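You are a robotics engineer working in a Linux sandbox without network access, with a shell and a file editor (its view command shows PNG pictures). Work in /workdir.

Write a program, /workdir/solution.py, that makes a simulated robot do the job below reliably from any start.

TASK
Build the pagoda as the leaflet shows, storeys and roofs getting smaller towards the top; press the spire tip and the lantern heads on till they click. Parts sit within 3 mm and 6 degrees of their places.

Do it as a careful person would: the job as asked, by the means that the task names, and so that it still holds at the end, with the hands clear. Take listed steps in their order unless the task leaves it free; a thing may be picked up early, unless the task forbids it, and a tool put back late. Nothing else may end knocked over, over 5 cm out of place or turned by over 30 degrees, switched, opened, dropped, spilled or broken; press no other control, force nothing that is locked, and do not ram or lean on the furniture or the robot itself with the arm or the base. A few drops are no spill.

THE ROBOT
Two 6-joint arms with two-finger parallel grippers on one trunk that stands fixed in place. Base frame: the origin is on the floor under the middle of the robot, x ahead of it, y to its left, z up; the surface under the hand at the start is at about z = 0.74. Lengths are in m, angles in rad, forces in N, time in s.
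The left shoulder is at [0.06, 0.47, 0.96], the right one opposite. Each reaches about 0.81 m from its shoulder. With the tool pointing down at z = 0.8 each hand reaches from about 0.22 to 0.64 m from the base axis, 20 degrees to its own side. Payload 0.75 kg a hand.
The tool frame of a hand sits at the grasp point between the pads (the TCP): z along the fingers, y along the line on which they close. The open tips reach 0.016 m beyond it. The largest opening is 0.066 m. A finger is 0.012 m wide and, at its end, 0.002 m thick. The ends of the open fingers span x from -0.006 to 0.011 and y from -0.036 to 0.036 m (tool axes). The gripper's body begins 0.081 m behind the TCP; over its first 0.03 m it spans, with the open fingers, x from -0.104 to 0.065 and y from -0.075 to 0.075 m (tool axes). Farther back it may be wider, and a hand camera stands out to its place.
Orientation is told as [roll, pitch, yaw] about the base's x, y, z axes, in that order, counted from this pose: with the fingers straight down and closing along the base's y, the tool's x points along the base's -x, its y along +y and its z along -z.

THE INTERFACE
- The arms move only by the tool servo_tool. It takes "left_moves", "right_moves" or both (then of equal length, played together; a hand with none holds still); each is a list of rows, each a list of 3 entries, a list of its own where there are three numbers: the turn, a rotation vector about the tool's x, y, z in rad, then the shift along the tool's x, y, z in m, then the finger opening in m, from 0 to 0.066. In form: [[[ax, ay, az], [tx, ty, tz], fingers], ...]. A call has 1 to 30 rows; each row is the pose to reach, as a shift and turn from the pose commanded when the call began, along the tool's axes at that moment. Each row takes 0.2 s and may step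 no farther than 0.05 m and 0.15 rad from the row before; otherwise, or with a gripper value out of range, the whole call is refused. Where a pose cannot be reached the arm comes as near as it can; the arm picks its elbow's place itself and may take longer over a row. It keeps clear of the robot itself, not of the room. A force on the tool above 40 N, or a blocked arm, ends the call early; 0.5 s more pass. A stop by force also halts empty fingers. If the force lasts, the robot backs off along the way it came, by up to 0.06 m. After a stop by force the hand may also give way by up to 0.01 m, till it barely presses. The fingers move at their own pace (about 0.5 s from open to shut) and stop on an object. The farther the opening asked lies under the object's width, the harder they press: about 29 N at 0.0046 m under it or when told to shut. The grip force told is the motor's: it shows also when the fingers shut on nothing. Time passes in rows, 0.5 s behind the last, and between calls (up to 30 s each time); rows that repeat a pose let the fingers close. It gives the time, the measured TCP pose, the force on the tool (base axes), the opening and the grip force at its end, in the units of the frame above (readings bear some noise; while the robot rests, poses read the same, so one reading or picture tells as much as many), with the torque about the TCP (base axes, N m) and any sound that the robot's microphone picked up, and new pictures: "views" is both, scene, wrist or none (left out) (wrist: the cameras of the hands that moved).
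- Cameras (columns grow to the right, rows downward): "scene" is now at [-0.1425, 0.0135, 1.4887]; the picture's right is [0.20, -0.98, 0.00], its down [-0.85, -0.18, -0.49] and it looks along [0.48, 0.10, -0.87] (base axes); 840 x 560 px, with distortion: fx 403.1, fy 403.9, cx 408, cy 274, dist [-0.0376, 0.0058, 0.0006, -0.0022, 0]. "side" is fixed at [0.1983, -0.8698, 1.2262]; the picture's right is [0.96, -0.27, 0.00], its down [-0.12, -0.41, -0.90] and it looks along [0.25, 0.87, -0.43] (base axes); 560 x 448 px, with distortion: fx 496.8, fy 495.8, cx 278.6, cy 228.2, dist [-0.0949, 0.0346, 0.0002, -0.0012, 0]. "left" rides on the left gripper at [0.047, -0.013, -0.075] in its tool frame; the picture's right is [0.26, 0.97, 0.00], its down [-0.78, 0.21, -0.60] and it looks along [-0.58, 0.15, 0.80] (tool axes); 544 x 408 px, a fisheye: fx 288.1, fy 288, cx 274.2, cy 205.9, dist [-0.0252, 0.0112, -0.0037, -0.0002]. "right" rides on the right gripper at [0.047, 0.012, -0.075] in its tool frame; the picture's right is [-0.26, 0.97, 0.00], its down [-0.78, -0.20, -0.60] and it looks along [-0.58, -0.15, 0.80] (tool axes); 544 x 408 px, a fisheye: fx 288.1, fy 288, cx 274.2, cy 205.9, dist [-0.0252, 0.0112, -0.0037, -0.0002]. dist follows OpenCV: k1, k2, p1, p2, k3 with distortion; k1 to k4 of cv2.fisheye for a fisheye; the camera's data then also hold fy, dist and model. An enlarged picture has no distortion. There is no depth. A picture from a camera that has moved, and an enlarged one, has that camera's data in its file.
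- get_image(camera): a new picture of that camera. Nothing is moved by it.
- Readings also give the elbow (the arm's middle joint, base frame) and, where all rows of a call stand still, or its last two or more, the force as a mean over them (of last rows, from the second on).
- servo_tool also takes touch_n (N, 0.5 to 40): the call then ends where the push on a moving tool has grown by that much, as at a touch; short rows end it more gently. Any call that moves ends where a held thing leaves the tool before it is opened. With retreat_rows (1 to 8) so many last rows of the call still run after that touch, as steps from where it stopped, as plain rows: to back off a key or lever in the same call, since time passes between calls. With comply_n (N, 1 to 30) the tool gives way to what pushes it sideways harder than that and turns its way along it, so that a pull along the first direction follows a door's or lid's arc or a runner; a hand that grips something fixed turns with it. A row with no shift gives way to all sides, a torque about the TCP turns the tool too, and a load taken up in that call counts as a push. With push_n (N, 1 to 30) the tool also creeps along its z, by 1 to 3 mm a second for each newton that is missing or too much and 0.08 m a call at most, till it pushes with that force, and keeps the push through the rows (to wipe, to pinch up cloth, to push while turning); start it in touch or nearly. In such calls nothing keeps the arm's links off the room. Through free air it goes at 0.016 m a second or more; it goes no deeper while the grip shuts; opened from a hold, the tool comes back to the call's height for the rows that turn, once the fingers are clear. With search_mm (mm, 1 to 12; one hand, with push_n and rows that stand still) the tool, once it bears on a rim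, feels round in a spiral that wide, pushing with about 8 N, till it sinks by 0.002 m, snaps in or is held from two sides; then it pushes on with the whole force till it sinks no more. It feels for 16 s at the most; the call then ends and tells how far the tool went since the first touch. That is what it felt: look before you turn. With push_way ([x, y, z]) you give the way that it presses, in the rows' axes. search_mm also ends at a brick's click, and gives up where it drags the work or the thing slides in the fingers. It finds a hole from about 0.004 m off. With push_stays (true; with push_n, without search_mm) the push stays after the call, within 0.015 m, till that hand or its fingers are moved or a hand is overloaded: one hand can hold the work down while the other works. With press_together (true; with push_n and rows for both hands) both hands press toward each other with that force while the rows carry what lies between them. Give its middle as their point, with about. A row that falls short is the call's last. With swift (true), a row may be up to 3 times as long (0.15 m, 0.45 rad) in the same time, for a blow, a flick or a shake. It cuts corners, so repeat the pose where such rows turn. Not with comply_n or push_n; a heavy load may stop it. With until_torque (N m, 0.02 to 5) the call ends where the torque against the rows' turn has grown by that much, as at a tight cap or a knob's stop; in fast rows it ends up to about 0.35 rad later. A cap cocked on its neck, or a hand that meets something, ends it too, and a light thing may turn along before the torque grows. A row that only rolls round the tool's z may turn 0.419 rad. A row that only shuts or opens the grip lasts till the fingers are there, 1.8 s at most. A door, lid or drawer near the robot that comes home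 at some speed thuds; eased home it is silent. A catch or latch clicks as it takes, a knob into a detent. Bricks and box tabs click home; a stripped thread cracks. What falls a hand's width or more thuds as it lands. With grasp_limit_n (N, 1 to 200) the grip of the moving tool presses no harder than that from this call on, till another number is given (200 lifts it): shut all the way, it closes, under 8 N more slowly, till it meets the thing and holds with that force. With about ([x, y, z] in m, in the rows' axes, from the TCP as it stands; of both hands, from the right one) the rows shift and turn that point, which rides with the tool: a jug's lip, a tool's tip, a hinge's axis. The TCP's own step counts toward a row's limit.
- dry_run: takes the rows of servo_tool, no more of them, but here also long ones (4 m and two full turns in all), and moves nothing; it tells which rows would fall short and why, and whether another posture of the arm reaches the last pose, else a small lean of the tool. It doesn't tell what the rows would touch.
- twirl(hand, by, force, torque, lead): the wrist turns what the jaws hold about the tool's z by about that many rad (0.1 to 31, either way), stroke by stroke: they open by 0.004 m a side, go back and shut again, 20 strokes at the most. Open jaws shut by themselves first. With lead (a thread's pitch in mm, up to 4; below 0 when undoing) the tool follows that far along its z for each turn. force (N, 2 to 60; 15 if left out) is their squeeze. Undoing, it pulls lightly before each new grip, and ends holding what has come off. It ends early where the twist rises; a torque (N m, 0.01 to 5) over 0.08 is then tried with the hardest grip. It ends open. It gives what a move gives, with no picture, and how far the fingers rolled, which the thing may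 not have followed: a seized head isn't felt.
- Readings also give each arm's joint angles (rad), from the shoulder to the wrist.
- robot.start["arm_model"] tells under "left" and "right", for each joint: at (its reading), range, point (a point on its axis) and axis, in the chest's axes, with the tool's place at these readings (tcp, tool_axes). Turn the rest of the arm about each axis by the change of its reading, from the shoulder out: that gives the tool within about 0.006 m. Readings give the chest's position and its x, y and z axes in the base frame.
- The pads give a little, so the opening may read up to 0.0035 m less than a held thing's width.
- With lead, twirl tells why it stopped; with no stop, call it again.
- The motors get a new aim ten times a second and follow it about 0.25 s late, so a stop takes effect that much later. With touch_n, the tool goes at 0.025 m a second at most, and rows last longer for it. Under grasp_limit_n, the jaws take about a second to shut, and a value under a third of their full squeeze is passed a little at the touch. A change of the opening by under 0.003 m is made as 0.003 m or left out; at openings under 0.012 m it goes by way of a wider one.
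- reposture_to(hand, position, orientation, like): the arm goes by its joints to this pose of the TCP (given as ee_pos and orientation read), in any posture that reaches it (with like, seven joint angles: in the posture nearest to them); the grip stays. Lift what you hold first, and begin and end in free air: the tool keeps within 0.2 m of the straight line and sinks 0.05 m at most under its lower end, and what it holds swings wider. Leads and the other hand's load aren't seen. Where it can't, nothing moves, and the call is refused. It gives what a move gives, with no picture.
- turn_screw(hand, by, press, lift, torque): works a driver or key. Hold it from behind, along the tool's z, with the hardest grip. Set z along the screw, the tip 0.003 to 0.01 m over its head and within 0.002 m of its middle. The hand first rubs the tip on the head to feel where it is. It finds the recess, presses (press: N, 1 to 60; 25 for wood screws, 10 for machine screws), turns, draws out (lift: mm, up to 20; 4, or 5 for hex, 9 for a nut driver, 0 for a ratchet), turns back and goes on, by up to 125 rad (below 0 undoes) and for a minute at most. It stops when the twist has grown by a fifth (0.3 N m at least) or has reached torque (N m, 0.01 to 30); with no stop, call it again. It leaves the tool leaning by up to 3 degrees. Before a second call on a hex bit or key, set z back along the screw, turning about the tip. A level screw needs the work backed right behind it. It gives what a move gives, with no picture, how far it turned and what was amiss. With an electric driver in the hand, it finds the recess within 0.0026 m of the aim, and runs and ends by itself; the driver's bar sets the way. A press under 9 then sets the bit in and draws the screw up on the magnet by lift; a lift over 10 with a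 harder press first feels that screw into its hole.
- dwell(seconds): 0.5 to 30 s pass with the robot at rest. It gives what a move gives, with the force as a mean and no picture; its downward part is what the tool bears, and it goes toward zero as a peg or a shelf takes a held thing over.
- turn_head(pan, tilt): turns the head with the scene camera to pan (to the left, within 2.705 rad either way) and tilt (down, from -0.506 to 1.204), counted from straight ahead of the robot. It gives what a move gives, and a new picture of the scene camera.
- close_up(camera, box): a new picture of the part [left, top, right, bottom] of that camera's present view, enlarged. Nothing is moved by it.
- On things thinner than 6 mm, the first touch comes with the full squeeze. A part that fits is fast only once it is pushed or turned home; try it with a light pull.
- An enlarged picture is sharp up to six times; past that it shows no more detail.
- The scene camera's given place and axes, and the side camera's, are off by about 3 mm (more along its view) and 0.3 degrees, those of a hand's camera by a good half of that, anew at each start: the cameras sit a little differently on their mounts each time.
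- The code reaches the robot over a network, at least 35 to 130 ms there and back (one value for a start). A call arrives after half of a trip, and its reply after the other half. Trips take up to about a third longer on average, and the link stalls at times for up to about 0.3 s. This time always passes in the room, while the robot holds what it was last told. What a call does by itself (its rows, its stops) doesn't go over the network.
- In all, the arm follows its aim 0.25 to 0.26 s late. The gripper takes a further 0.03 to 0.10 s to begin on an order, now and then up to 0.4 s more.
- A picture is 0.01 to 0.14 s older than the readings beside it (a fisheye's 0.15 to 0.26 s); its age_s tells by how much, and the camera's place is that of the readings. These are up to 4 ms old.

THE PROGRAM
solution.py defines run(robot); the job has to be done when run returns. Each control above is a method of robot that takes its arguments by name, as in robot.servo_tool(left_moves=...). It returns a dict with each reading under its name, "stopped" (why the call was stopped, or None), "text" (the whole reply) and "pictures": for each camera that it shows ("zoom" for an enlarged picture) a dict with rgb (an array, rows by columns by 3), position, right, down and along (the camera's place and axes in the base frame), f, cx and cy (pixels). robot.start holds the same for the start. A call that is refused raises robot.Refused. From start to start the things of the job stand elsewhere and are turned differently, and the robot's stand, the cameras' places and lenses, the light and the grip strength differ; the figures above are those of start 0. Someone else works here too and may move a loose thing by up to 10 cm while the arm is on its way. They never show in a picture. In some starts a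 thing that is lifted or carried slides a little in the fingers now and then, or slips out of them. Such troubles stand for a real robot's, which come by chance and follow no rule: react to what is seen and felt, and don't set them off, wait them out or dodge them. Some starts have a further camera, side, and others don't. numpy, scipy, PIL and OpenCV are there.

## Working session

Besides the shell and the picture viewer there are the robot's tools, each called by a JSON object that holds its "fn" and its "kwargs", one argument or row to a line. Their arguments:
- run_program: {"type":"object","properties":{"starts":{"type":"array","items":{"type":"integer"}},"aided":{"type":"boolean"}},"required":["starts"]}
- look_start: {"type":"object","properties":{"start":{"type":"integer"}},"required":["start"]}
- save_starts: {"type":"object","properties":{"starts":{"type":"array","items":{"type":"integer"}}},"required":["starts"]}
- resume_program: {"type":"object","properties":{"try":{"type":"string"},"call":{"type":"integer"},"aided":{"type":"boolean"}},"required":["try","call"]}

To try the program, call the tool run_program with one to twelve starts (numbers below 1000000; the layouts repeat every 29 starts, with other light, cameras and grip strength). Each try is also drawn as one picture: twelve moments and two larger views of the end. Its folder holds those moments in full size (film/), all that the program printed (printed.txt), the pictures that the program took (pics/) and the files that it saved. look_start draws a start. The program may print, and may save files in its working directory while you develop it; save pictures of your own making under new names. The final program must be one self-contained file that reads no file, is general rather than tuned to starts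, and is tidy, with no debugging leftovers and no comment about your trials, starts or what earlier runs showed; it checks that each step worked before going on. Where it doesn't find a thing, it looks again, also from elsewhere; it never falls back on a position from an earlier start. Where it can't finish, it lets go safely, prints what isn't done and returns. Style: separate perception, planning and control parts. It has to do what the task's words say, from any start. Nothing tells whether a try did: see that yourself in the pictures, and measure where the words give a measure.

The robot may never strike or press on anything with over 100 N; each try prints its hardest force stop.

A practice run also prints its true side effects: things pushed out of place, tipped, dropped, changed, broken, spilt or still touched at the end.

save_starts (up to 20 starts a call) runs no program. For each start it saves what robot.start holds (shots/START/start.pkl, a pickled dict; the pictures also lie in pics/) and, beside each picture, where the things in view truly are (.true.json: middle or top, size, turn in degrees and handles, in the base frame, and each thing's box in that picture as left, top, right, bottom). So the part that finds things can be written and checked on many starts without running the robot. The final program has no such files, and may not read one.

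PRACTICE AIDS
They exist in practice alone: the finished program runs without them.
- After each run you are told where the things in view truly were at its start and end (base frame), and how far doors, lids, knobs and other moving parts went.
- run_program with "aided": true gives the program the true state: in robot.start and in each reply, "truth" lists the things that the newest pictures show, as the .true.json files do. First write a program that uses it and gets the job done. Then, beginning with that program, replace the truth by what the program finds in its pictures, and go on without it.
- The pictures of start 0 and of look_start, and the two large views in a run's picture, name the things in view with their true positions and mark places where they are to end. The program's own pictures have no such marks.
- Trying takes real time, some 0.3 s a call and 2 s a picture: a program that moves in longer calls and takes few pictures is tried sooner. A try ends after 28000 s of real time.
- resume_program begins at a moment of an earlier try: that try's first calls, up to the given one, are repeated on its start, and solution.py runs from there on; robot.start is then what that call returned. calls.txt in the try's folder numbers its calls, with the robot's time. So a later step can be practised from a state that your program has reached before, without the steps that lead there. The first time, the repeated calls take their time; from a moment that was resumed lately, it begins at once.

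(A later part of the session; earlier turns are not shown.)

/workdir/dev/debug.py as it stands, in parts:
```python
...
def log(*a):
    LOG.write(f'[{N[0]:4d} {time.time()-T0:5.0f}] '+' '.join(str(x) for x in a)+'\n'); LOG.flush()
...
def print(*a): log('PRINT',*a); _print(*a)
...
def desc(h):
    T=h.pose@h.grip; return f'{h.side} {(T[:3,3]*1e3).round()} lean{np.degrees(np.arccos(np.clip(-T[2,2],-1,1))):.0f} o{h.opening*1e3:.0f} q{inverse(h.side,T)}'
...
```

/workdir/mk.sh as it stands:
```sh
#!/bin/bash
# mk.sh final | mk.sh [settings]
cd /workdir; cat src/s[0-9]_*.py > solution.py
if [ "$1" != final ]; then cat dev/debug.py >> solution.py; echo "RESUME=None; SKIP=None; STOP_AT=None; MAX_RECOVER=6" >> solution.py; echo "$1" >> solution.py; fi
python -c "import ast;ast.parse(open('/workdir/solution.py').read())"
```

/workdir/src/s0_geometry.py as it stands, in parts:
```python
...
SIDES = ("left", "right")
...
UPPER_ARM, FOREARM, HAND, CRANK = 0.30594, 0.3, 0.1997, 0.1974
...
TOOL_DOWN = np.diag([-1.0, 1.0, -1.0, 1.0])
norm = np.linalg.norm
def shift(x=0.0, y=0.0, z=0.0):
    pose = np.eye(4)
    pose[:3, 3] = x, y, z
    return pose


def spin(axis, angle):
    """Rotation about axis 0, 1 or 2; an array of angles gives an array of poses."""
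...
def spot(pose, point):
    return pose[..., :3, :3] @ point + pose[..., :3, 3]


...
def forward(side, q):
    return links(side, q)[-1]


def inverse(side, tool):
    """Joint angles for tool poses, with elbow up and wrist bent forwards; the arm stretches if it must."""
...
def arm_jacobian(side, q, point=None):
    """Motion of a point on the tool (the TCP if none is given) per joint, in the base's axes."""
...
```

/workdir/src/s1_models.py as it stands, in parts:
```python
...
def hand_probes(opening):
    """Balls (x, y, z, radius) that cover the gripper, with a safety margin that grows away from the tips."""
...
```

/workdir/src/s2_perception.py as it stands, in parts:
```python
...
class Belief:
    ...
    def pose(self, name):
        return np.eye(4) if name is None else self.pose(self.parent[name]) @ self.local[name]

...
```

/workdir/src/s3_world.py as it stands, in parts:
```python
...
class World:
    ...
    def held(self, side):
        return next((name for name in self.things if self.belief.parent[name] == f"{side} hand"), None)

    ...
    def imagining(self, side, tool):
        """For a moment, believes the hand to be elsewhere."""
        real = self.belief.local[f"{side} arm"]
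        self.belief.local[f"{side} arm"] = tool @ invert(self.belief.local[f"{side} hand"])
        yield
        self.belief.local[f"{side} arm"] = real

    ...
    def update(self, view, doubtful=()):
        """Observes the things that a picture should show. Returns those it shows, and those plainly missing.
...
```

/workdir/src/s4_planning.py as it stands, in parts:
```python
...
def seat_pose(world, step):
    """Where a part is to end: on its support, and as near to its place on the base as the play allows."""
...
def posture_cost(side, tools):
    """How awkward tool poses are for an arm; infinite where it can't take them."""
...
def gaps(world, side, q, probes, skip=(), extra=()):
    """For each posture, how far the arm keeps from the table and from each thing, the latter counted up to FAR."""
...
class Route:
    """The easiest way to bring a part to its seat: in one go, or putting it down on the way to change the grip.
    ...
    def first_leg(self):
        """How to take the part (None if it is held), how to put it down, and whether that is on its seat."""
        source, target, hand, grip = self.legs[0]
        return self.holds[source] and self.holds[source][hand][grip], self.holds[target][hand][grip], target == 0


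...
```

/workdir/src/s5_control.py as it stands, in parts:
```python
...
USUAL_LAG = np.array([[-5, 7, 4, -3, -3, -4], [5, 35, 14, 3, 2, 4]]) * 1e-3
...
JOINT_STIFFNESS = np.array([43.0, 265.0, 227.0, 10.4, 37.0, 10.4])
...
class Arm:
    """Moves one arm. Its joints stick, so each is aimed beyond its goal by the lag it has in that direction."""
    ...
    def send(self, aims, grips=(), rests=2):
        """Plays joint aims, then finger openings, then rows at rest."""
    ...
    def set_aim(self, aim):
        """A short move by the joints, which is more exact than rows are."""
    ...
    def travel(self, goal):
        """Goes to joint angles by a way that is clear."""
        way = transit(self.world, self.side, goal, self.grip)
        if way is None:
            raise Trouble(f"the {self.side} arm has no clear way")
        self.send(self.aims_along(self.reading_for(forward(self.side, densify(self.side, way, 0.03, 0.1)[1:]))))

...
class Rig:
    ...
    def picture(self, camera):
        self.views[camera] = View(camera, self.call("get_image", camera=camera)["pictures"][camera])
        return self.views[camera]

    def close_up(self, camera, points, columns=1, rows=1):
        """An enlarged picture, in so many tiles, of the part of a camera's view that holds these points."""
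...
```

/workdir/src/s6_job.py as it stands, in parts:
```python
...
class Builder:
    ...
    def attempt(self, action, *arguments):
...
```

View /workdir/runs/023_start12/film.png

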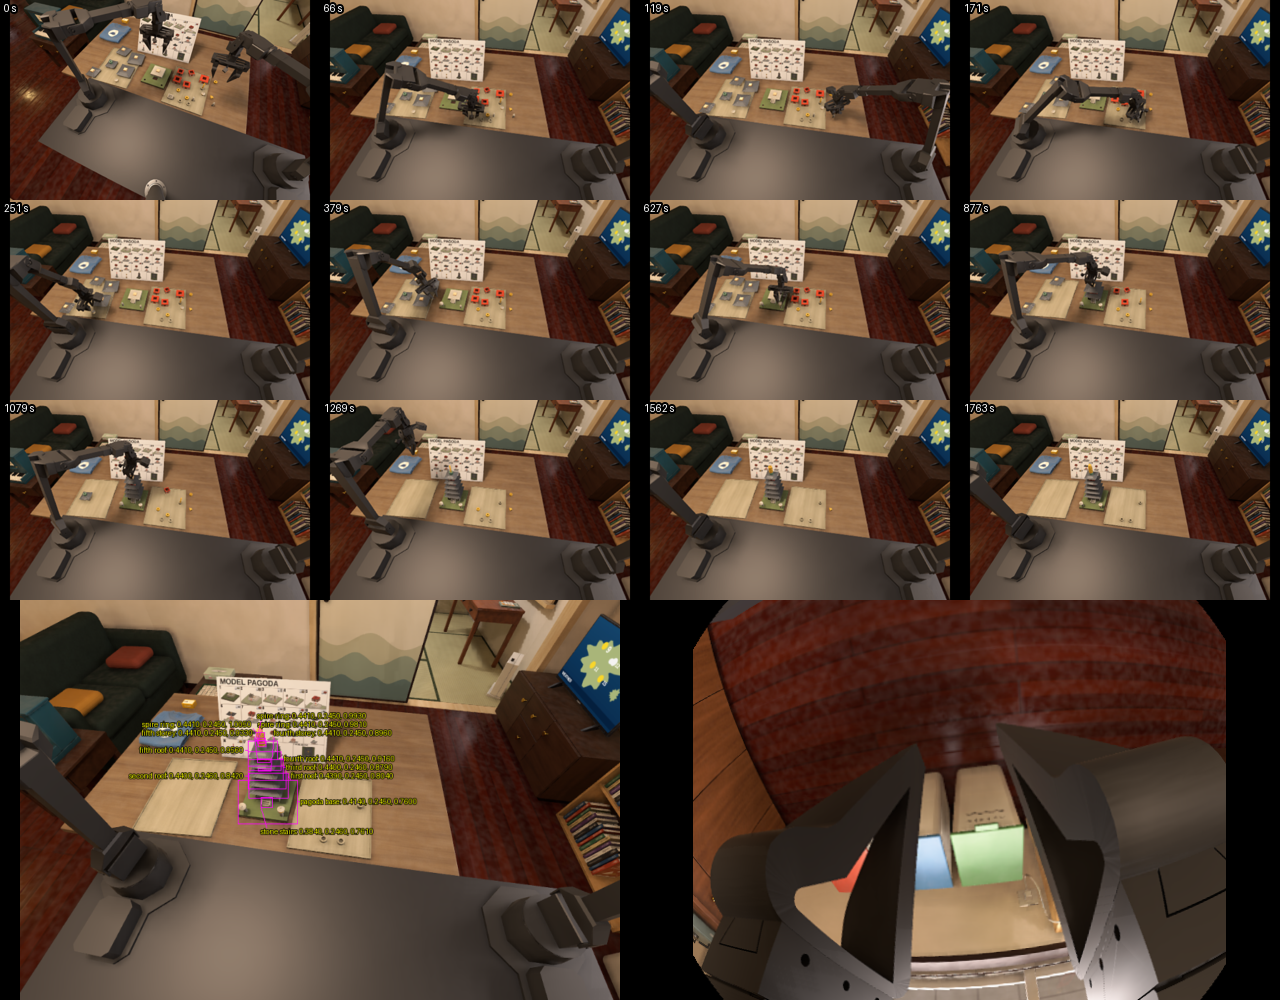

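```bash
cd /workdir && cat dev/common.py | head -50; cat > dev/c13.py <<'E'
import sys,pickle; sys.path.insert(0,'/workdir/dev')
from common import *
np.set_printoptions(precision=1,suppress=True,linewidth=220,floatmode='fixed')
run,a,b=sys.argv[1],int(sys.argv[2]),int(sys.argv[3])
C=pickle.load(open(f'/workdir/runs/{run}/calls.pkl','rb'))
fr=(USUAL_LAG[1]-USUAL_LAG[0])/2*JOINT_STIFFNESS
p0=None
for c in C:
    if a<=c['n']<=b and 'aim' in c:
        s,q=c['side'],c['q']; T=forward(s,q); p=spot(T,np.array([3.6e-3,0,.016])); J=arm_jacobian(s,q,p)[:3]
        d=c['aim']-q+USUAL_LAG.mean(0); tau=d*JOINT_STIFFNESS
        W=1/(fr+0.003*JOINT_STIFFNESS)
        F=np.linalg.lstsq(J.T*W[:,None],tau*W,rcond=None)[0]
        R=spin(2,q[0])[:3,:3]
        if p0 is None: p0=p; w0=spot(T,np.array([0,0,-HAND]))
        print(c['n'],c['rows'],'pos(rad,tan,z)',(p-p0)@R*1e3,'wrist',(spot(T,np.array([0,0,-HAND]))-w0)@R*1e3,'defl',(d*1e3),'F',F@R,'told',-np.array(c['F'])@R,'w%.1f'%(c['w']*1e3))
E
python dev/c13.py 023_start12 170 183; echo; python dev/c13.py 023_start24 223 234; echo;  python dev/c13.py 023_start24 176 190
```

```text
import pickle,sys,time,glob,os
for f in sorted(glob.glob('/workdir/src/s[0-9]_*.py')): exec(compile(open(f).read(),f,'exec'))
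np.set_printoptions(precision=3,suppress=True,linewidth=180)
def readpose(r,h):
    M=shift(*r[h+'_ee_pos']); M[:3,:3]=Rotation.from_euler('xyz',r[h+'_orientation']).as_matrix(); return M@TOOL_DOWN
def parked_world(s):
    st=pickle.load(open(f'/workdir/shots/{s%29}/start.pkl','rb'))
    w=World({h:(readpose(st,h),given_pose(st['pictures'][h])) for h in SIDES}); w.scores={}
    for h,sg in (('left',1),('right',-1)):
        w.read_arm(h,inverse(h,shift(.1,.78*sg,1.1)@spin(2,1.45*sg)@TOOL_DOWN),.066)
    return w
def overlay(w,view,names=None,scale=1,label=True,gamma=1):
    im=cv2.resize((255*(view.rgb.clip(0,255)/255)**gamma).astype(np.uint8),None,fx=scale,fy=scale,interpolation=cv2.INTER_CUBIC)
    for n in (names or sorted(w.things)):
        sh=kind_of(n).shape; M=w.belief.relative(view.camera,n)[0]
        o=Outline(view,sh,M,w.screens(view,spot(M,sh.centre),sh.radius,[n]))
        for p in (o.pixels+.5)*scale-.5: cv2.circle(im,tuple(int(x*16) for x in p),14,(0,255,255),-1,cv2.LINE_AA,4)
        if label and len(o): cv2.putText(im,n,tuple(int(x*scale) for x in o.pixels.min(0)),0,.5,(255,255,255),1,cv2.LINE_AA)
    return im
def load_survey(s):
    d=pickle.load(open(f'../runs/010_start{s}/survey.pkl','rb')); w=parked_world(s)
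    w.belief.__dict__,w.things=pickle.load(open(f'w{s}.pkl','rb'))
    return d,w,View('scene',mosaic(d['tiles']))
def crop(w,v,name=None,point=None,half=50,scale=4,names=None,dots=True):
    p=v.pixels(spot(w.belief.relative(v.camera,name)[0],kind_of(name).shape.centre) if point is None else spot(invert(w.pose(v.camera)),np.array(point)))
    x,y=(p-half).astype(int); A=np.array([[scale,0,-scale*x+(scale-1)/2],[0,scale,-scale*y+(scale-1)/2]],float)
    im=cv2.warpAffine(v.rgb.clip(0,255).astype(np.uint8),A,(2*half*scale,)*2,flags=cv2.INTER_CUBIC)
    for n in (names or ([name] if name else sorted(w.things))) if dots else ():
        sh=kind_of(n).shape; M=w.belief.relative(v.camera,n)[0]
        o=Outline(v,sh,M,w.screens(v,spot(M,sh.centre),sh.radius,[n]))
        for q in o.pixels@A[:,:2]+A[:,2]: cv2.circle(im,tuple(int(x*16) for x in q),20,(0,255,255),-1,cv2.LINE_AA,4)
    return im
def save(ims,cols,name='x'):
    h=max(i.shape[0] for i in ims); wd=max(i.shape[1] for i in ims)
    ims=[np.pad(i,((0,h-i.shape[0]),(0,wd-i.shape[1]),(0,0))) for i in ims]; ims+=[ims[0]*0]*(-len(ims)%cols)
    cv2.imwrite(f'/workdir/pics/{name}.png',np.vstack([np.hstack(ims[i:i+cols]) for i in range(0,len(ims),cols)])[:,:,::-1])
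TN={'pagoda base':'base','stone stairs':'stairs','spire':'spire','spire ring':'ring'}
for i,o in enumerate('first second third fourth fifth'.split()): TN[o+' storey']=f'storey {i+1}'; TN[o+' roof']=f'roof {i+1}'
def errors(w,truth):
    out={}
    for t in truth:
        n=TN.get(t['name'])
        if n is None: continue
        c=[m for m in w.things if m==n or (n=='ring' and m.startswith('ring'))]
        if not c: continue
        e=[(spot(w.pose(m),kind_of(m).shape.centre)-t['centre'])*1e3 for m in c]; k=int(np.argmin(norm(e,axis=1))); M=w.pose(c[k]); f=kind_of(c[k]).folds
        out[c[k]]=np.r_[e[k],0 if f==ROUND else (np.degrees(np.arctan2(M[1,0],M[0,0]))-t['yaw']+180/f)%(360/f)-180/f]
    return out
def load_look(run,k,when='post'):
    d=pickle.load(open(glob.glob(f'/workdir/runs/{run}*')[0]+f'/look{k}.pkl','rb'))
170 0 pos(rad,tan,z) [0.0 0.0 0.0] wrist [0.0 0.0 0.0] defl [ 5.7 14.8 14.0 -1.0 -6.0  8.4] F [ -0.0   0.3 -15.8] told [-1.2  0.6 -2.3] w22.4
171 0 pos(rad,tan,z) [-0.9  0.2 -3.8] wrist [-1.1  0.1 -3.8] defl [ 5.6 16.6 12.2 -2.4 -6.9  7.6] F [  0.2   0.2 -15.4] told [-1.2  0.7 -2.0] w22.4
172 0 pos(rad,tan,z) [ 1.5  0.5 -4.4] wrist [-0.7  0.6 -4.3] defl [ 4.1 24.4 15.4 -1.8 -8.5  9.1] F [  0.3   0.3 -19.9] told [ -1.2   0.8 -10.2] w22.4
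173 2 pos(rad,tan,z) [ 2.4  0.8 -4.8] wrist [-0.7  0.3 -4.6] defl [ 4.2 27.8 18.6 -6.2 -1.2  9.7] F [ -0.9   0.1 -21.3] told [ -1.5  -0.3 -12.7] w22.4
174 2 pos(rad,tan,z) [ 0.4  0.9 -4.8] wrist [-1.2  1.1 -4.7] defl [ 1.3 32.6 20.6 -3.0 -4.1  5.9] F [ -0.7   0.2 -24.2] told [ -0.8  -1.0 -16.0] w22.8
175 2 pos(rad,tan,z) [ 0.4  0.9 -6.2] wrist [-1.2  1.1 -6.1] defl [ 0.4 32.9 22.8 -4.4  0.9  6.1] F [ -1.6   0.1 -24.6] told [ -3.0  -1.4 -17.5] w23.2
176 2 pos(rad,tan,z) [-0.7  0.9 -6.0] wrist [-1.5  0.7 -6.0] defl [ 0.9 38.0 24.4 -8.0 -1.7  9.0] F [ -1.4   0.0 -27.8] told [ -1.4  -1.7 -20.2] w23.2
177 2 pos(rad,tan,z) [-1.2  0.4 -6.2] wrist [-1.9  1.2 -6.1] defl [-1.5 42.2 25.2 -2.1 -1.9  4.0] F [ -1.5   0.2 -29.2] told [ -2.0  -0.5 -22.6] w23.2
178 2 pos(rad,tan,z) [ -7.7  -0.6 -11.7] wrist [ -3.9   1.1 -12.0] defl [-1.4 34.8 16.8  2.9 -2.7  5.2] F [ -1.3   0.3 -21.3] told [ -0.9   0.5 -18.3] w23.2
179 2 pos(rad,tan,z) [ -9.2  -0.9 -11.8] wrist [ -4.0   1.0 -12.2] defl [ 1.8 27.2 14.3  2.7 -8.5  3.7] F [ -0.3   0.4 -19.5] told [  2.3   1.8 -13.8] w23.2
180 2 pos(rad,tan,z) [ -8.9  -1.2 -11.8] wrist [ -3.8   1.2 -12.2] defl [ 2.7 22.4 14.1  4.2 -6.9  1.9] F [ -0.4   0.4 -17.8] told [ -1.0   1.1 -11.9] w23.2
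181 2 pos(rad,tan,z) [ -9.0  -1.2 -11.8] wrist [ -3.9   1.2 -12.2] defl [ 4.1 20.2 12.8  1.9 -5.5  4.0] F [ -0.5   0.3 -16.0] told [ -1.7   2.0 -10.3] w23.2
182 0 pos(rad,tan,z) [ -9.0  -1.5 -11.6] wrist [ -4.0   1.3 -11.9] defl [-0.5  4.3  2.4  3.6 -0.8 -0.4] F [-0.1  0.2 -3.0] told [0.3 0.4 0.6] w23.2
183 5 pos(rad,tan,z) [ -8.6  -0.8 -11.7] wrist [ -4.2   1.1 -12.0] defl [ 0.2  4.5  1.8 -2.0  2.3  1.5] F [-0.5 -0.1 -1.8] told [-3.6 -0.1  2.1] w35.7

223 0 pos(rad,tan,z) [0.0 0.0 0.0] wrist [0.0 0.0 0.0] defl [-4.7 12.5  2.0  1.3  1.4 -0.4] F [-0.6 -0.2  0.8] told [ 0.1 -0.6 -1.7] w22.8
224 0 pos(rad,tan,z) [-0.4 -0.3 -2.2] wrist [-0.2 -0.5 -2.2] defl [-3.8 16.5 -0.2 -2.7  4.5  2.1] F [-1.0 -0.2  0.3] told [-1.0 -0.4 -3.7] w22.8
225 0 pos(rad,tan,z) [-0.7  0.0 -3.1] wrist [ 0.4 -0.7 -2.8] defl [-3.5 16.9 -4.9 -3.7 -0.8  3.0] F [ 0.5 -0.2 -0.6] told [ 8.6  0.6 -3.9] w22.8
226 0 pos(rad,tan,z) [ 0.1 -0.4 -4.0] wrist [ 0.5 -0.8 -4.0] defl [-3.3 17.9  5.5 -4.2 -7.2  2.2] F [ 2.6  0.2 -2.8] told [ 7.4  0.1 -5.7] w22.8
227 0 pos(rad,tan,z) [ 0.6 -1.4 -4.4] wrist [ 0.4 -0.5 -4.2] defl [ -3.7  23.5   9.0 -10.5   2.0   0.4] F [ 0.9  0.0 -3.0] told [ 0.7  0.6 -7.0] w22.8
228 2 pos(rad,tan,z) [-0.8 -3.6 -5.7] wrist [ 0.6 -1.0 -4.2] defl [ -1.8  30.4  15.5 -11.7   2.1   1.1] F [ 1.6  0.3 -4.6] told [  6.3   0.1 -11.8] w22.8
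229 2 pos(rad,tan,z) [-0.7 -4.9 -6.3] wrist [ 0.3 -0.7 -4.5] defl [  0.1  38.0  17.8 -15.3  11.7  -1.7] F [-0.1  0.4 -4.8] told [ -6.1   1.1 -13.2] w22.8
230 2 pos(rad,tan,z) [-3.2 -7.1 -9.9] wrist [-0.5 -1.0 -6.8] defl [  3.9  44.0  15.9 -13.0  17.0  -0.5] F [-1.1  0.6 -4.6] told [ -3.3   0.8 -14.1] w22.8
231 2 pos(rad,tan,z) [-3.0 -7.5 -9.9] wrist [-0.6 -1.3 -6.8] defl [ 0.9 31.5 10.5 -6.0 10.6  0.8] F [-0.9  0.3 -2.3] told [ -2.9   0.7 -11.1] w22.6
232 2 pos(rad,tan,z) [-3.3 -7.5 -9.9] wrist [-0.1 -1.6 -6.4] defl [-0.8 22.7 11.2 -2.4 -0.8 -0.9] F [ 1.4  0.4 -2.7] told [ 6.2 -1.0 -7.1] w22.6
233 0 pos(rad,tan,z) [-3.3 -7.3 -9.5] wrist [-0.1 -1.4 -6.0] defl [ 0.1 -2.9 -2.0  1.5 -1.8  1.5] F [ 0.2 -0.0  0.3] told [ 3.5  0.5 -0.1] w22.6
234 5 pos(rad,tan,z) [-3.1 -6.4 -9.0] wrist [ 0.1 -1.5 -6.0] defl [ 0.3 -3.5 -0.6 -6.1 -3.1  6.0] F [ 1.3  0.0 -1.9] told [ 0.2  0.1 -0.5] w35.5

176 0 pos(rad,tan,z) [0.0 0.0 0.0] wrist [0.0 0.0 0.0] defl [-5.5 15.9  9.1  4.6  0.7 -3.1] F [-0.8  0.4 -2.6] told [-0.9 -0.1 -2.5] w22.8
177 0 pos(rad,tan,z) [ 0.0  1.0 -3.3] wrist [ 0.3  0.0 -3.5] defl [ 8.3 17.3  8.9 -0.9 -1.9  1.4] F [-1.9  0.9 -8.3] told [-1.3  1.4 -2.7] w22.8
178 0 pos(rad,tan,z) [ 1.0  0.2 -4.4] wrist [ 0.2  0.2 -4.2] defl [ 7.9 23.0  8.2 -5.6 -2.4  0.7] F [-2.0  0.8 -9.5] told [-1.8  0.3 -4.7] w22.8
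179 0 pos(rad,tan,z) [ 1.0  0.2 -5.4] wrist [ 0.2  0.3 -5.2] defl [ 7.8 23.6  7.5 -5.8 -2.6  0.9] F [-1.9  0.7 -9.3] told [-0.2  0.9 -7.3] w22.8
180 2 pos(rad,tan,z) [ 0.2  0.0 -6.9] wrist [ 0.4  0.8 -6.9] defl [ 7.0 23.7 10.6 -8.9 -6.1  0.6] F [ -2.0   0.7 -11.5] told [ 0.4  0.7 -9.5] w22.8
181 2 pos(rad,tan,z) [ 0.9 -0.2 -7.6] wrist [ 0.4  2.6 -7.1] defl [ 2.9 27.3 12.9 -5.3 -5.3 -1.7] F [ -2.0   0.8 -11.2] told [ -1.2   0.8 -10.6] w22.8
182 2 pos(rad,tan,z) [ 0.5 -0.5 -9.9] wrist [ 0.1  2.7 -9.4] defl [ 3.3 27.6 12.9 -9.1 -1.6 -1.1] F [ -2.6   0.6 -11.3] told [-1.9  0.6 -9.9] w22.8
183 2 pos(rad,tan,z) [ -1.1  -1.5 -11.9] wrist [ -0.1   2.6 -11.7] defl [ 4.2 27.1 13.8 -8.7 -5.5 -0.6] F [ -2.5   0.7 -12.8] told [ -1.9   0.8 -14.2] w22.8
184 2 pos(rad,tan,z) [ -0.1  -2.2 -12.4] wrist [  0.1   2.7 -11.9] defl [ 5.2 30.2 16.4 -7.3 -7.4 -1.0] F [ -2.7   0.9 -15.0] told [ -2.3   0.1 -15.8] w22.8
185 2 pos(rad,tan,z) [ -0.7  -4.3 -14.1] wrist [ -0.2   2.6 -13.5] defl [ 7.2 31.5 16.6  1.5 -7.9 -0.8] F [ -2.6   1.2 -15.3] told [ -1.2   0.6 -16.4] w22.8
186 2 pos(rad,tan,z) [ -0.1  -3.1 -16.8] wrist [ -0.2   3.4 -16.1] defl [ 8.4 29.7 17.7  0.5 -4.1 -0.9] F [ -3.2   1.3 -15.1] told [ -2.1   0.0 -14.6] w22.6
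187 2 pos(rad,tan,z) [ -0.3  -2.9 -17.2] wrist [ -0.0   3.2 -16.6] defl [ 7.8 22.6 15.2 -2.8 -3.6 -2.0] F [ -2.9   1.0 -13.1] told [ -2.6   0.2 -13.2] w22.3
188 2 pos(rad,tan,z) [ -0.3  -2.9 -17.2] wrist [ -0.0   3.2 -16.6] defl [ 7.1 19.8 13.2 -3.2 -2.5 -3.0] F [ -2.6   0.8 -11.5] told [ -1.4   0.7 -11.2] w22.3
189 2 pos(rad,tan,z) [ -0.5  -2.9 -17.1] wrist [ -0.1   3.4 -16.5] defl [ 6.2 18.5 11.5 -3.0 -2.3 -5.3] F [ -2.3   0.7 -10.3] told [-0.9  0.3 -9.6] w22.3
190 0 pos(rad,tan,z) [ -0.9  -2.7 -16.6] wrist [ -0.1   3.8 -16.1] defl [-1.3  4.0  1.7  1.9 -2.0  0.3] F [ 0.1  0.1 -1.1] told [ 2.4 -0.4  0.6] w22.3
```

```bash
cd /workdir && cat dev/x6.py; echo ------; cat dev/x5.py; echo -----; sed -n 50,80p dev/common.py; cat dev/lk.py; ls runs/023_start24 | grep state | tr '\n' ' '
```

```text
def SETUP(b):
    w=b.world; name='head 1'; step=[s for s in b.steps if s.part==name][0]; arm=b.arms['left']
    def rel(n):
        P=invert(w.pose('base')@shift(-.062,-.068,.006 if 'post' in n else .036))@w.pose(n); return n+short(P[:3,3]*1e3)+short(np.degrees(P[:2,2]))
    def free():
        for n in('head 1',): w.belief.loosen(n,spread(1,1,1,3,3,1))
    def side_view(way,tag):
        side='left'; P=w.pose('post 1')[:3,3]+[0,0,.03]
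        tools=(shift(*P)@spin(2,np.arange(24)[:,None]*np.pi/12)@spin(1,np.array([-1.2,-1.0,-.8,.8,1.0,1.2,1.4,1.57]))@TOOL_DOWN@shift(.005,0,-.04)).reshape(-1,4,4)
        cam=tools@w.belief.local[side]; d=P-cam[:,:3,3]; d/=norm(d,axis=1)[:,None]
        ok=np.isfinite(posture_cost(side,tools))&(gaps(w,side,inverse(side,tools),hand_probes(.066)).min(1)>.008)
        k=np.argmax(np.where(ok,abs(d@way),-9))
        arm.grip=.066; arm.travel(inverse(side,tools[k])); free(); b.look(side); zoom(tag+short(d[k]))
    def zoom(tag):
        P=w.pose('post 1')[:3,3]+[0,0,.03]
        w.update(b.rig.close_up('left',np.array([P+[x,y,h] for x in(-.015,.015) for y in(-.015,.015) for h in(-.028,.028)]))); log('ZOOM',LOOK[0],tag,rel('post 1'),rel('head 1'))
    def build():
        global HARDEST
        Y=np.array([0,1.,0]); X=np.array([1.,0,0])
        side_view(Y,'first')
        hold=pressing_holds(w,step)[0]; log(desc(hold),(hold.pose@hold.grip)[:3,1])
        tool=lambda h,s=0:shift(s,0,h)@pressing_pose(w,step)@hold.grip
        for HARDEST in (10,20,30):
            arm.grip=.02; arm.travel(inverse('left',tool(.022))); free(); b.look('left'); zoom('top'); arm.line(tool(.009)); arm.approach(tool(0),FINGERTIPS,-UP,leeway(kind_of(name),.6,1)); arm.relax()
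            arm.fingers(.016,.011,.0065,.0065); b.rig.clicked=False
            try: arm.press(FINGERTIPS,.008)
            except Trouble as t: log(t)
            arm.relax(); arm.fingers(.011,.015,.02); arm.line(raised(arm.tool,.025),stride=.006); free(); b.look('left'); zoom('top'); side_view(Y,'after')
    b.build=build; b.finish=lambda:0
------
def SETUP(b):
    w=b.world; name='head 1'; step=[s for s in b.steps if s.part==name][0]; arm=b.arms['left']
    def rel(n):
        P=invert(w.pose('base')@shift(-.062,-.068,.006 if 'post' in n else .036))@w.pose(n); return n+short(P[:3,3]*1e3)+short(np.degrees(P[:2,2]))
    def free():
        for n in('head 1','post 1'): w.belief.loosen(n,spread(1,1,1,3,3,1))
    def side_view(way,tag):
        side='left'; P=w.pose('post 1')[:3,3]+[0,0,.03]
        tools=(shift(*P)@spin(2,np.arange(24)[:,None]*np.pi/12)@spin(1,np.array([-1.2,-1.0,-.8,.8,1.0,1.2,1.4,1.57]))@TOOL_DOWN@shift(.005,0,-.04)).reshape(-1,4,4)
        cam=tools@w.belief.local[side]; d=P-cam[:,:3,3]; d/=norm(d,axis=1)[:,None]
        ok=np.isfinite(posture_cost(side,tools))&(gaps(w,side,inverse(side,tools),hand_probes(.066)).min(1)>.008)
        k=np.argmax(np.where(ok,abs(d@way),-9))
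        arm.grip=.066; arm.travel(inverse(side,tools[k])); free(); b.look(side); zoom(tag+short(d[k]))
    def zoom(tag):
        P=w.pose('post 1')[:3,3]+[0,0,.03]
        w.update(b.rig.close_up('left',np.array([P+[x,y,h] for x in(-.015,.015) for y in(-.015,.015) for h in(-.028,.028)]))); log('ZOOM',LOOK[0],tag,rel('post 1'),rel('head 1'))
    def build():
        Y=np.array([0,1.,0]); X=np.array([1.,0,0])
        side_view(Y,'first'); b.rig.call('dwell',seconds=10); free(); zoom('dwell')
        hold=pressing_holds(w,step)[0]; log(desc(hold),(hold.pose@hold.grip)[:3,1])
        tool=lambda h,s=0:shift(s,0,h)@pressing_pose(w,step)@hold.grip
        for s in (0,-.004):
            arm.grip=.02; arm.travel(inverse('left',tool(.022))); b.look('left'); arm.line(tool(.009)); arm.approach(tool(-.001,s),FINGERTIPS,-UP,leeway(kind_of(name),.6,1)); arm.relax()
            zoom('open'); arm.fingers(.016,.011,.0065,.0065); log('w',w.opening['left']); free(); b.look('left'); zoom('shut')
            arm.fingers(.011,.015,.02); free(); b.look('left'); zoom('opened'); arm.line(raised(arm.tool,.025),stride=.006); side_view(Y,'after')
    b.build=build; b.finish=lambda:0
-----
    d=pickle.load(open(glob.glob(f'/workdir/runs/{run}*')[0]+f'/look{k}.pkl','rb'))
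    w=parked_world(0); w.belief.__dict__,w.things,w.table,op,w.last_seen_from=d[when]
    for h in SIDES: w.opening[h]=op[h]; w.hands[h]=hand_shape(op[h])
    v=View.__new__(View); v.__dict__=d['view']; v.rgb=cv2.imdecode(v.rgb,1).astype(np.float32); v.image=cv2.GaussianBlur(np.sqrt(v.rgb+10),(0,0),.7)
    v.glare=(cv2.GaussianBlur(v.rgb.min(2),(0,0),2)>240).astype(np.uint8)
    return w,v,d
# lk.py run cols look[:name[:half[:dots]]] ...
exec(open('/workdir/dev/common.py').read())
ims=[]
for a in sys.argv[3:]:
    p=a.split(':'); w,v,d=load_look(sys.argv[1],int(p[0]))
    if len(p)>1 and p[1]:
        half=int(p[2]) if len(p)>2 else 68; im=crop(w,v,p[1].replace('_',' '),half=half,scale=max(1,round(272/half)),names=sorted(w.things),dots=len(p)<4)
    else: im=overlay(w,v,label=False,names=['base'] if len(p)>3 else None) if len(p)<4 else v.rgb.astype(np.uint8)
    cv2.putText(im,p[0],(5,20),0,.7,(255,255,0),2); ims.append(im)
save(ims,int(sys.argv[2]))
state116.pkl state13.pkl state131.pkl state150.pkl state166.pkl state196.pkl state208.pkl state236.pkl state247.pkl state26.pkl state280.pkl state290.pkl state305.pkl state315.pkl state328.pkl state338.pkl state351.pkl state361.pkl state376.pkl state386.pkl state402.pkl state404.pkl state413.pkl state415.pkl state424.pkl state426.pkl state435.pkl state437.pkl state446.pkl state460.pkl state461.pkl state462.pkl state463.pkl state464.pkl state465.pkl state466.pkl state467.pkl state468.pkl state469.pkl state51.pkl state64.pkl state74.pkl state85.pkl state98.pkl 
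```

```bash
cd /workdir && grep -n "look[0-9]* " runs/023_start24/log.txt | sed -n 33,46p | cut -c1-260
```

```text
66:[ 171   325]   look33 left f288 0.3s x1: base 0.89/108/0.1/s0, post 2 0.66/77/0.1/s0, head 1 0.81/76/0.4/s1, stairs 0.69/48/0.2/s1, roof tray 0.77/37/0.1/s0, roof 2 0.93/25/0.2/s1, storey 2 0.89/54/0.1/s0, roof 1 0.99/28/0.1/s0, parts tray 0.71/27/0.1/s0  
67:[ 172   326]   look34 left f1486 0.1s x1: head 1 0.66/75/0.6/s2  
72:[ 193   354]   look35 left f288 0.4s x1: base 0.85/138/0.2/s1, head 1 0.86/99/0.3/s0, post 2 0.76/76/0.4/s0, stairs 0.63/71/0.3/s1, storey 2 0.86/124/0.2/s0, roof tray 0.82/33/0.0/s0, ring 1 0.66/116/0.3/s1, roof 2 0.95/23/0.1/s0, parts tray 0.81/37/0.0/s0,
73:[ 194   355]   look36 left f1403 0.1s x1: head 1 0.85/99/0.6/s3, base 0.95/17/0.5/s4  
76:[ 199   369]   look37 right f288 0.4s x1: parts tray 0.81/179/1.5/s1, ring 1 0.84/113/0.4/s1, head 2 0.75/103/0.6/s1, ring 2 0.80/105/0.6/s0, storey 1 0.91/127/0.2/s0, spire 0.78/59/0.6/s0, ring 3 0.83/60/0.3/s0, tip 0.70/96/1.1/s1, storey 5 0.69/19/0.1/s0 
77:[ 201   372]   look38 right f288 0.2s x1: parts tray 0.80/172/0.2/s1, ring 1 0.84/113/0.2/s0, ring 2 0.78/113/0.7/s1, head 2 0.70/99/0.2/s0, storey 1 0.95/63/0.1/s0, ring 3 0.79/55/0.2/s0, tip 0.69/88/1.2/s0, spire 0.84/39/0.8/s0  
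81:[ 211   393]   look39 right f288 0.4s x1: base 0.77/183/1.1/s2, stairs 0.74/91/0.4/s2, head 2 0.84/77/0.7/s5, post 2 0.55/75/1.5/s2, ring 1 0.72/70/0.7/s0, parts tray 0.90/23/0.2/s1  
82:[ 212   395]   look40 right f1516 0.2s x1: post 2 0.81/77/0.6/s2, head 2 0.79/43/0.3/s4, base 0.73/20/0.1/s1  
83:[ 214   399]   look41 right f288 0.2s x1: base 0.76/142/0.2/s1, ring 1 0.75/114/0.9/s2, head 2 0.85/77/0.1/s0, stairs 0.77/76/0.2/s1, parts tray 0.80/16/0.1/s0  
84:[ 215   400]   look42 right f1493 0.1s x1: head 2 0.78/76/0.3/s2, base 0.68/13/0.0/s0  
88:[ 236   431]   look43 right f288 1.2s x4: base 0.81/161/0.4/s3, head 2 NO, ring 1 0.75/113/0.8/s0, stairs 0.67/61/0.3/s1, storey 3 0.81/84/0.2/s0, ring 3 0.67/101/0.3/s0, parts tray 0.76/49/0.2/s0, storey 2 0.78/27/0.1/s0 MISSING {'head 2'}
91:[ 247   446]   look44 scene f1526 0.7s x1: parts tray 0.89/498/0.5/s2, base 0.86/325/0.1/s1, roof tray 0.89/211/0.5/s4, storey 1 0.89/141/1.2/s0, roof 2 0.91/139/1.1/s1, storey 3 0.92/138/0.6/s0, roof 5 0.85/160/0.0/s0, roof 1 0.91/139/1.0/s1, roof 4 0.86/1
93:[ 247   447]   look45 scene f1526 0.6s x1: parts tray 0.89/499/0.5/s1, base 0.86/325/0.1/s0, roof tray 0.89/210/0.4/s3, storey 1 0.89/141/1.1/s0, roof 2 0.91/139/1.1/s1, storey 3 0.92/138/0.6/s0, roof 5 0.85/160/0.0/s0, roof 1 0.91/139/1.0/s1, head 2 0.74/1
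96:[ 250   456]   look46 left f288 0.6s x1: base 0.81/173/1.0/s1, head 1 0.77/125/0.4/s0, head 2 0.61/117/2.2/s2, stairs 0.88/91/0.2/s0, parts tray 0.81/110/0.4/s0, ring 1 0.67/54/0.1/s0, post 2 0.49/20/0.6/s1, post 1 0.46/14/0.4/s0, roof tray 0.78/40/0.4/s1, 
```

```bash
cd /workdir && cat > dev/x7.py <<'E'
def SETUP(b):
    w=b.world; name=[w.held(s) for s in SIDES if w.held(s)][0]; step=[s for s in b.steps if s.part==name][0]
    side=[s for s in SIDES if w.held(s)][0]; other=SIDES[side=='left']; arm=b.arms[side]; eye=b.arms[other]; FR=[]
    P=seat_pose(w,step)[:3,3]+[0,0,-.004]
    def side_view(way,hold):
        tools=(shift(*P)@spin(2,np.arange(24)[:,None]*np.pi/12)@spin(1,np.array([-1.57,-1.4,-1.2,-1.0,-.8,.8,1.0,1.2,1.4,1.57]))@TOOL_DOWN@shift(0,0,-.1)).reshape(-1,4,4)
        cam=tools@w.belief.local[other]; d=P-cam[:,:3,3]; d/=norm(d,axis=1)[:,None]
        with w.imagining(side,hold.pose@hold.grip):
            ok=np.isfinite(posture_cost(other,tools))&(gaps(w,other,inverse(other,tools),hand_probes(.066),[name],[(w.hands[side],w.pose(side+' hand'))]).min(1)>.012)
        k=np.argmax(np.where(ok,abs(d@way),-9)); log('view',d[k],way,ok.sum())
        eye.grip=.066; eye.travel(inverse(other,tools[k])); w.update(b.rig.picture(other))
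    def frame(tag):
        v=b.rig.close_up(other,np.array([P+[x,y,h] for x in(-.01,.01) for y in(-.01,.01) for h in(-.028,.04)]))
        im=cv2.resize((255*(v.rgb.clip(0,255)/255)**.7).astype(np.uint8),(400,400)); cv2.putText(im,f'{tag} {arm.force:.0f}N'+'*'*(name in b.rig.clicked),(5,20),0,.7,(255,255,0),2)
        cv2.imwrite(f'fr{len(FR):02d}.png',im[:,:,::-1]); FR.append(0)
    def build():
        b.rig.task=name
        hold=Route(w,step).first_leg()[1]; log(desc(hold),'closing',(hold.pose@hold.grip)[:3,1])
        side_view((hold.pose@hold.grip)[:3,1],hold)
        lo=arm.lower
        def lower(*a):
            sa,se=arm.set_aim,arm.send
            frame('start')
            arm.__class__=type('A',(Arm,),dict(set_aim=lambda s,*a:(Arm.set_aim(s,*a),frame('low'))[0],send=lambda s,*a,**k:(Arm.send(s,*a,**k),frame('send'))[0]))
            return Arm.lower(arm,*a)
        arm.lower=lower
        b.attempt(b.mount,step,hold)
    b.build=build; b.finish=lambda:0
E
./mk.sh "RESUME='/workdir/runs/023_start24/state208.pkl'
$(cat dev/x7.py)"; sed -n 205,210p runs/023_start24/calls.txt
```

```text
205 333.5 s reposture_to
206 334.4 s reposture_to
207 336.6 s servo_tool
208 338.8 s servo_tool
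209 345.7 s servo_tool
210 350.0 s servo_tool
```

{"fn": "resume_program", "kwargs": {
  "try": "023_start24",
  "call": 208,
  "aided": true
}}

```text
start 24: the program ran to its end; ended at 394 s after 49 calls; force stops 0; side effects: none; picture: runs/024_start24/film.png
truly, at the start (base frame, m): pagoda base middle [0.405, 0.164, 0.76], turned -83.0 degrees; stone stairs middle [0.28, 0.0, 0.761], turned -90.0 degrees; first storey middle [0.5, -0.17, 0.758], turned -90.0 degrees; first roof middle [0.516, 0.334, 0.762], turned -176.0 degrees; second storey middle [0.425, 0.0, 0.758], turned -90.0 degrees; second roof middle [0.379, 0.358, 0.762], turned -92.0 degrees; third storey middle [0.425, -0.085, 0.758], turned -90.0 degrees; third roof middle [0.558, 0.5, 0.762], turned 9.0 degrees; fourth storey middle [0.491, -0.018, 0.758], turned 56.0 degrees; fourth roof middle [0.308, 0.51, 0.762], turned -92.0 degrees; fifth storey middle [0.599, -0.12, 0.752], turned -4.0 degrees; fifth roof middle [0.416, 0.592, 0.759], turned -119.0 degrees; spire middle [0.425, -0.175, 0.777], turned -90.0 degrees; spire ring middle [0.398, -0.258, 0.746], turned 136.0 degrees; spire ring middle [0.35, -0.055, 0.752], turned -90.0 degrees; spire ring middle [0.364, -0.106, 0.752], turned -5.0 degrees
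truly, at the end (base frame, m): pagoda base middle [0.405, 0.164, 0.76], turned -83.0 degrees; stone stairs middle [0.376, 0.16, 0.761], turned -83.0 degrees; first storey middle [0.5, -0.17, 0.758], turned -90.0 degrees; first roof middle [0.516, 0.334, 0.762], turned -176.0 degrees; second storey middle [0.425, 0.0, 0.758], turned -90.0 degrees; second roof middle [0.379, 0.358, 0.762], turned -92.0 degrees; third storey middle [0.425, -0.085, 0.758], turned -90.0 degrees; third roof middle [0.558, 0.5, 0.762], turned 9.0 degrees; fourth storey middle [0.491, -0.018, 0.758], turned 56.0 degrees; fourth roof middle [0.308, 0.51, 0.762], turned -92.0 degrees; fifth storey middle [0.599, -0.12, 0.752], turned -4.0 degrees; fifth roof middle [0.416, 0.592, 0.759], turned -119.0 degrees; spire middle [0.425, -0.175, 0.777], turned -90.0 degrees; spire ring middle [0.398, -0.258, 0.746], turned 136.0 degrees; spire ring middle [0.35, -0.055, 0.752], turned -90.0 degrees; spire ring middle [0.364, -0.106, 0.752], turned -5.0 degrees
Trouble: the head 2 doesn't sit right.
calls 257 looks 7 real 357s cpu 7s
```

```bash
cd /workdir && cat > dev/fr.py <<'E'
import sys,glob,cv2,numpy as np
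fs=sorted(glob.glob(f'/workdir/runs/{sys.argv[1]}*/fr*.png')); cols=int(sys.argv[2]); sz=int(sys.argv[3])
if len(sys.argv)>4: fs=eval('fs['+sys.argv[4]+']')
ims=[cv2.resize(cv2.imread(f),(sz,sz),interpolation=cv2.INTER_AREA) for f in fs]; ims+=[ims[0]*0]*(-len(ims)%cols)
cv2.imwrite('/workdir/pics/x.png',np.vstack([np.hstack(ims[i:i+cols]) for i in range(0,len(ims),cols)])); print(len(fs))
E
grep -v "look[0-9]* " runs/024_start24/log.txt | cut -c1-420; python dev/fr.py 024 5 300
```

```text
[ 208   271] right [346.  86. 796.] lean30 o36 q[0.99 0.91 1.1  0.49 0.77 2.15] closing [ 0.99  0.12 -0.  ]
[ 208   271] view [-0.72 -0.49 -0.49] [ 0.99  0.12 -0.  ] 23
[ 211   286] MOUNT head 2 right [346.  86. 796.] lean30 o36 q[0.99 0.91 1.1  0.49 0.77 2.15]
[ 226   318]   approach up [0.5 2.0 0.1] [-0.5 0.8 0.1] [0.8 -0.4 0.4] [0.2 -0.2 0.2] n 8 tilt [0.1 -0.1 0.0]
[ 237   329]   lower [-0.6 -0.1 -12.1]4 [-0.9 -1.1 -11.5]5 [-1.1 -1.7 -11.3]6 [-2.3 -1.4 -10.1]9 [-0.8 0.9 -9.3]10 tilt [0.1 0.4 -0.6]
[ 249   345]   press w19.7 [1.1 -1.7 4.0]13 [3.2 -4.2 -0.1]14 [3.9 -5.3 -0.8]16 [1.0 -13.0 -16.7]13 [1.0 -13.2 -16.9]12 [1.1 -13.3 -17.1]9
[ 257   357]   seat head 2 [-2.3 14.3 -19.9] tilt 15.2 truth err None
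[ 257   357] PRINT Trouble: the head 2 doesn't sit right.
[ 257   357] PRINT calls 257 looks 7 real 357s cpu 7s
15
```

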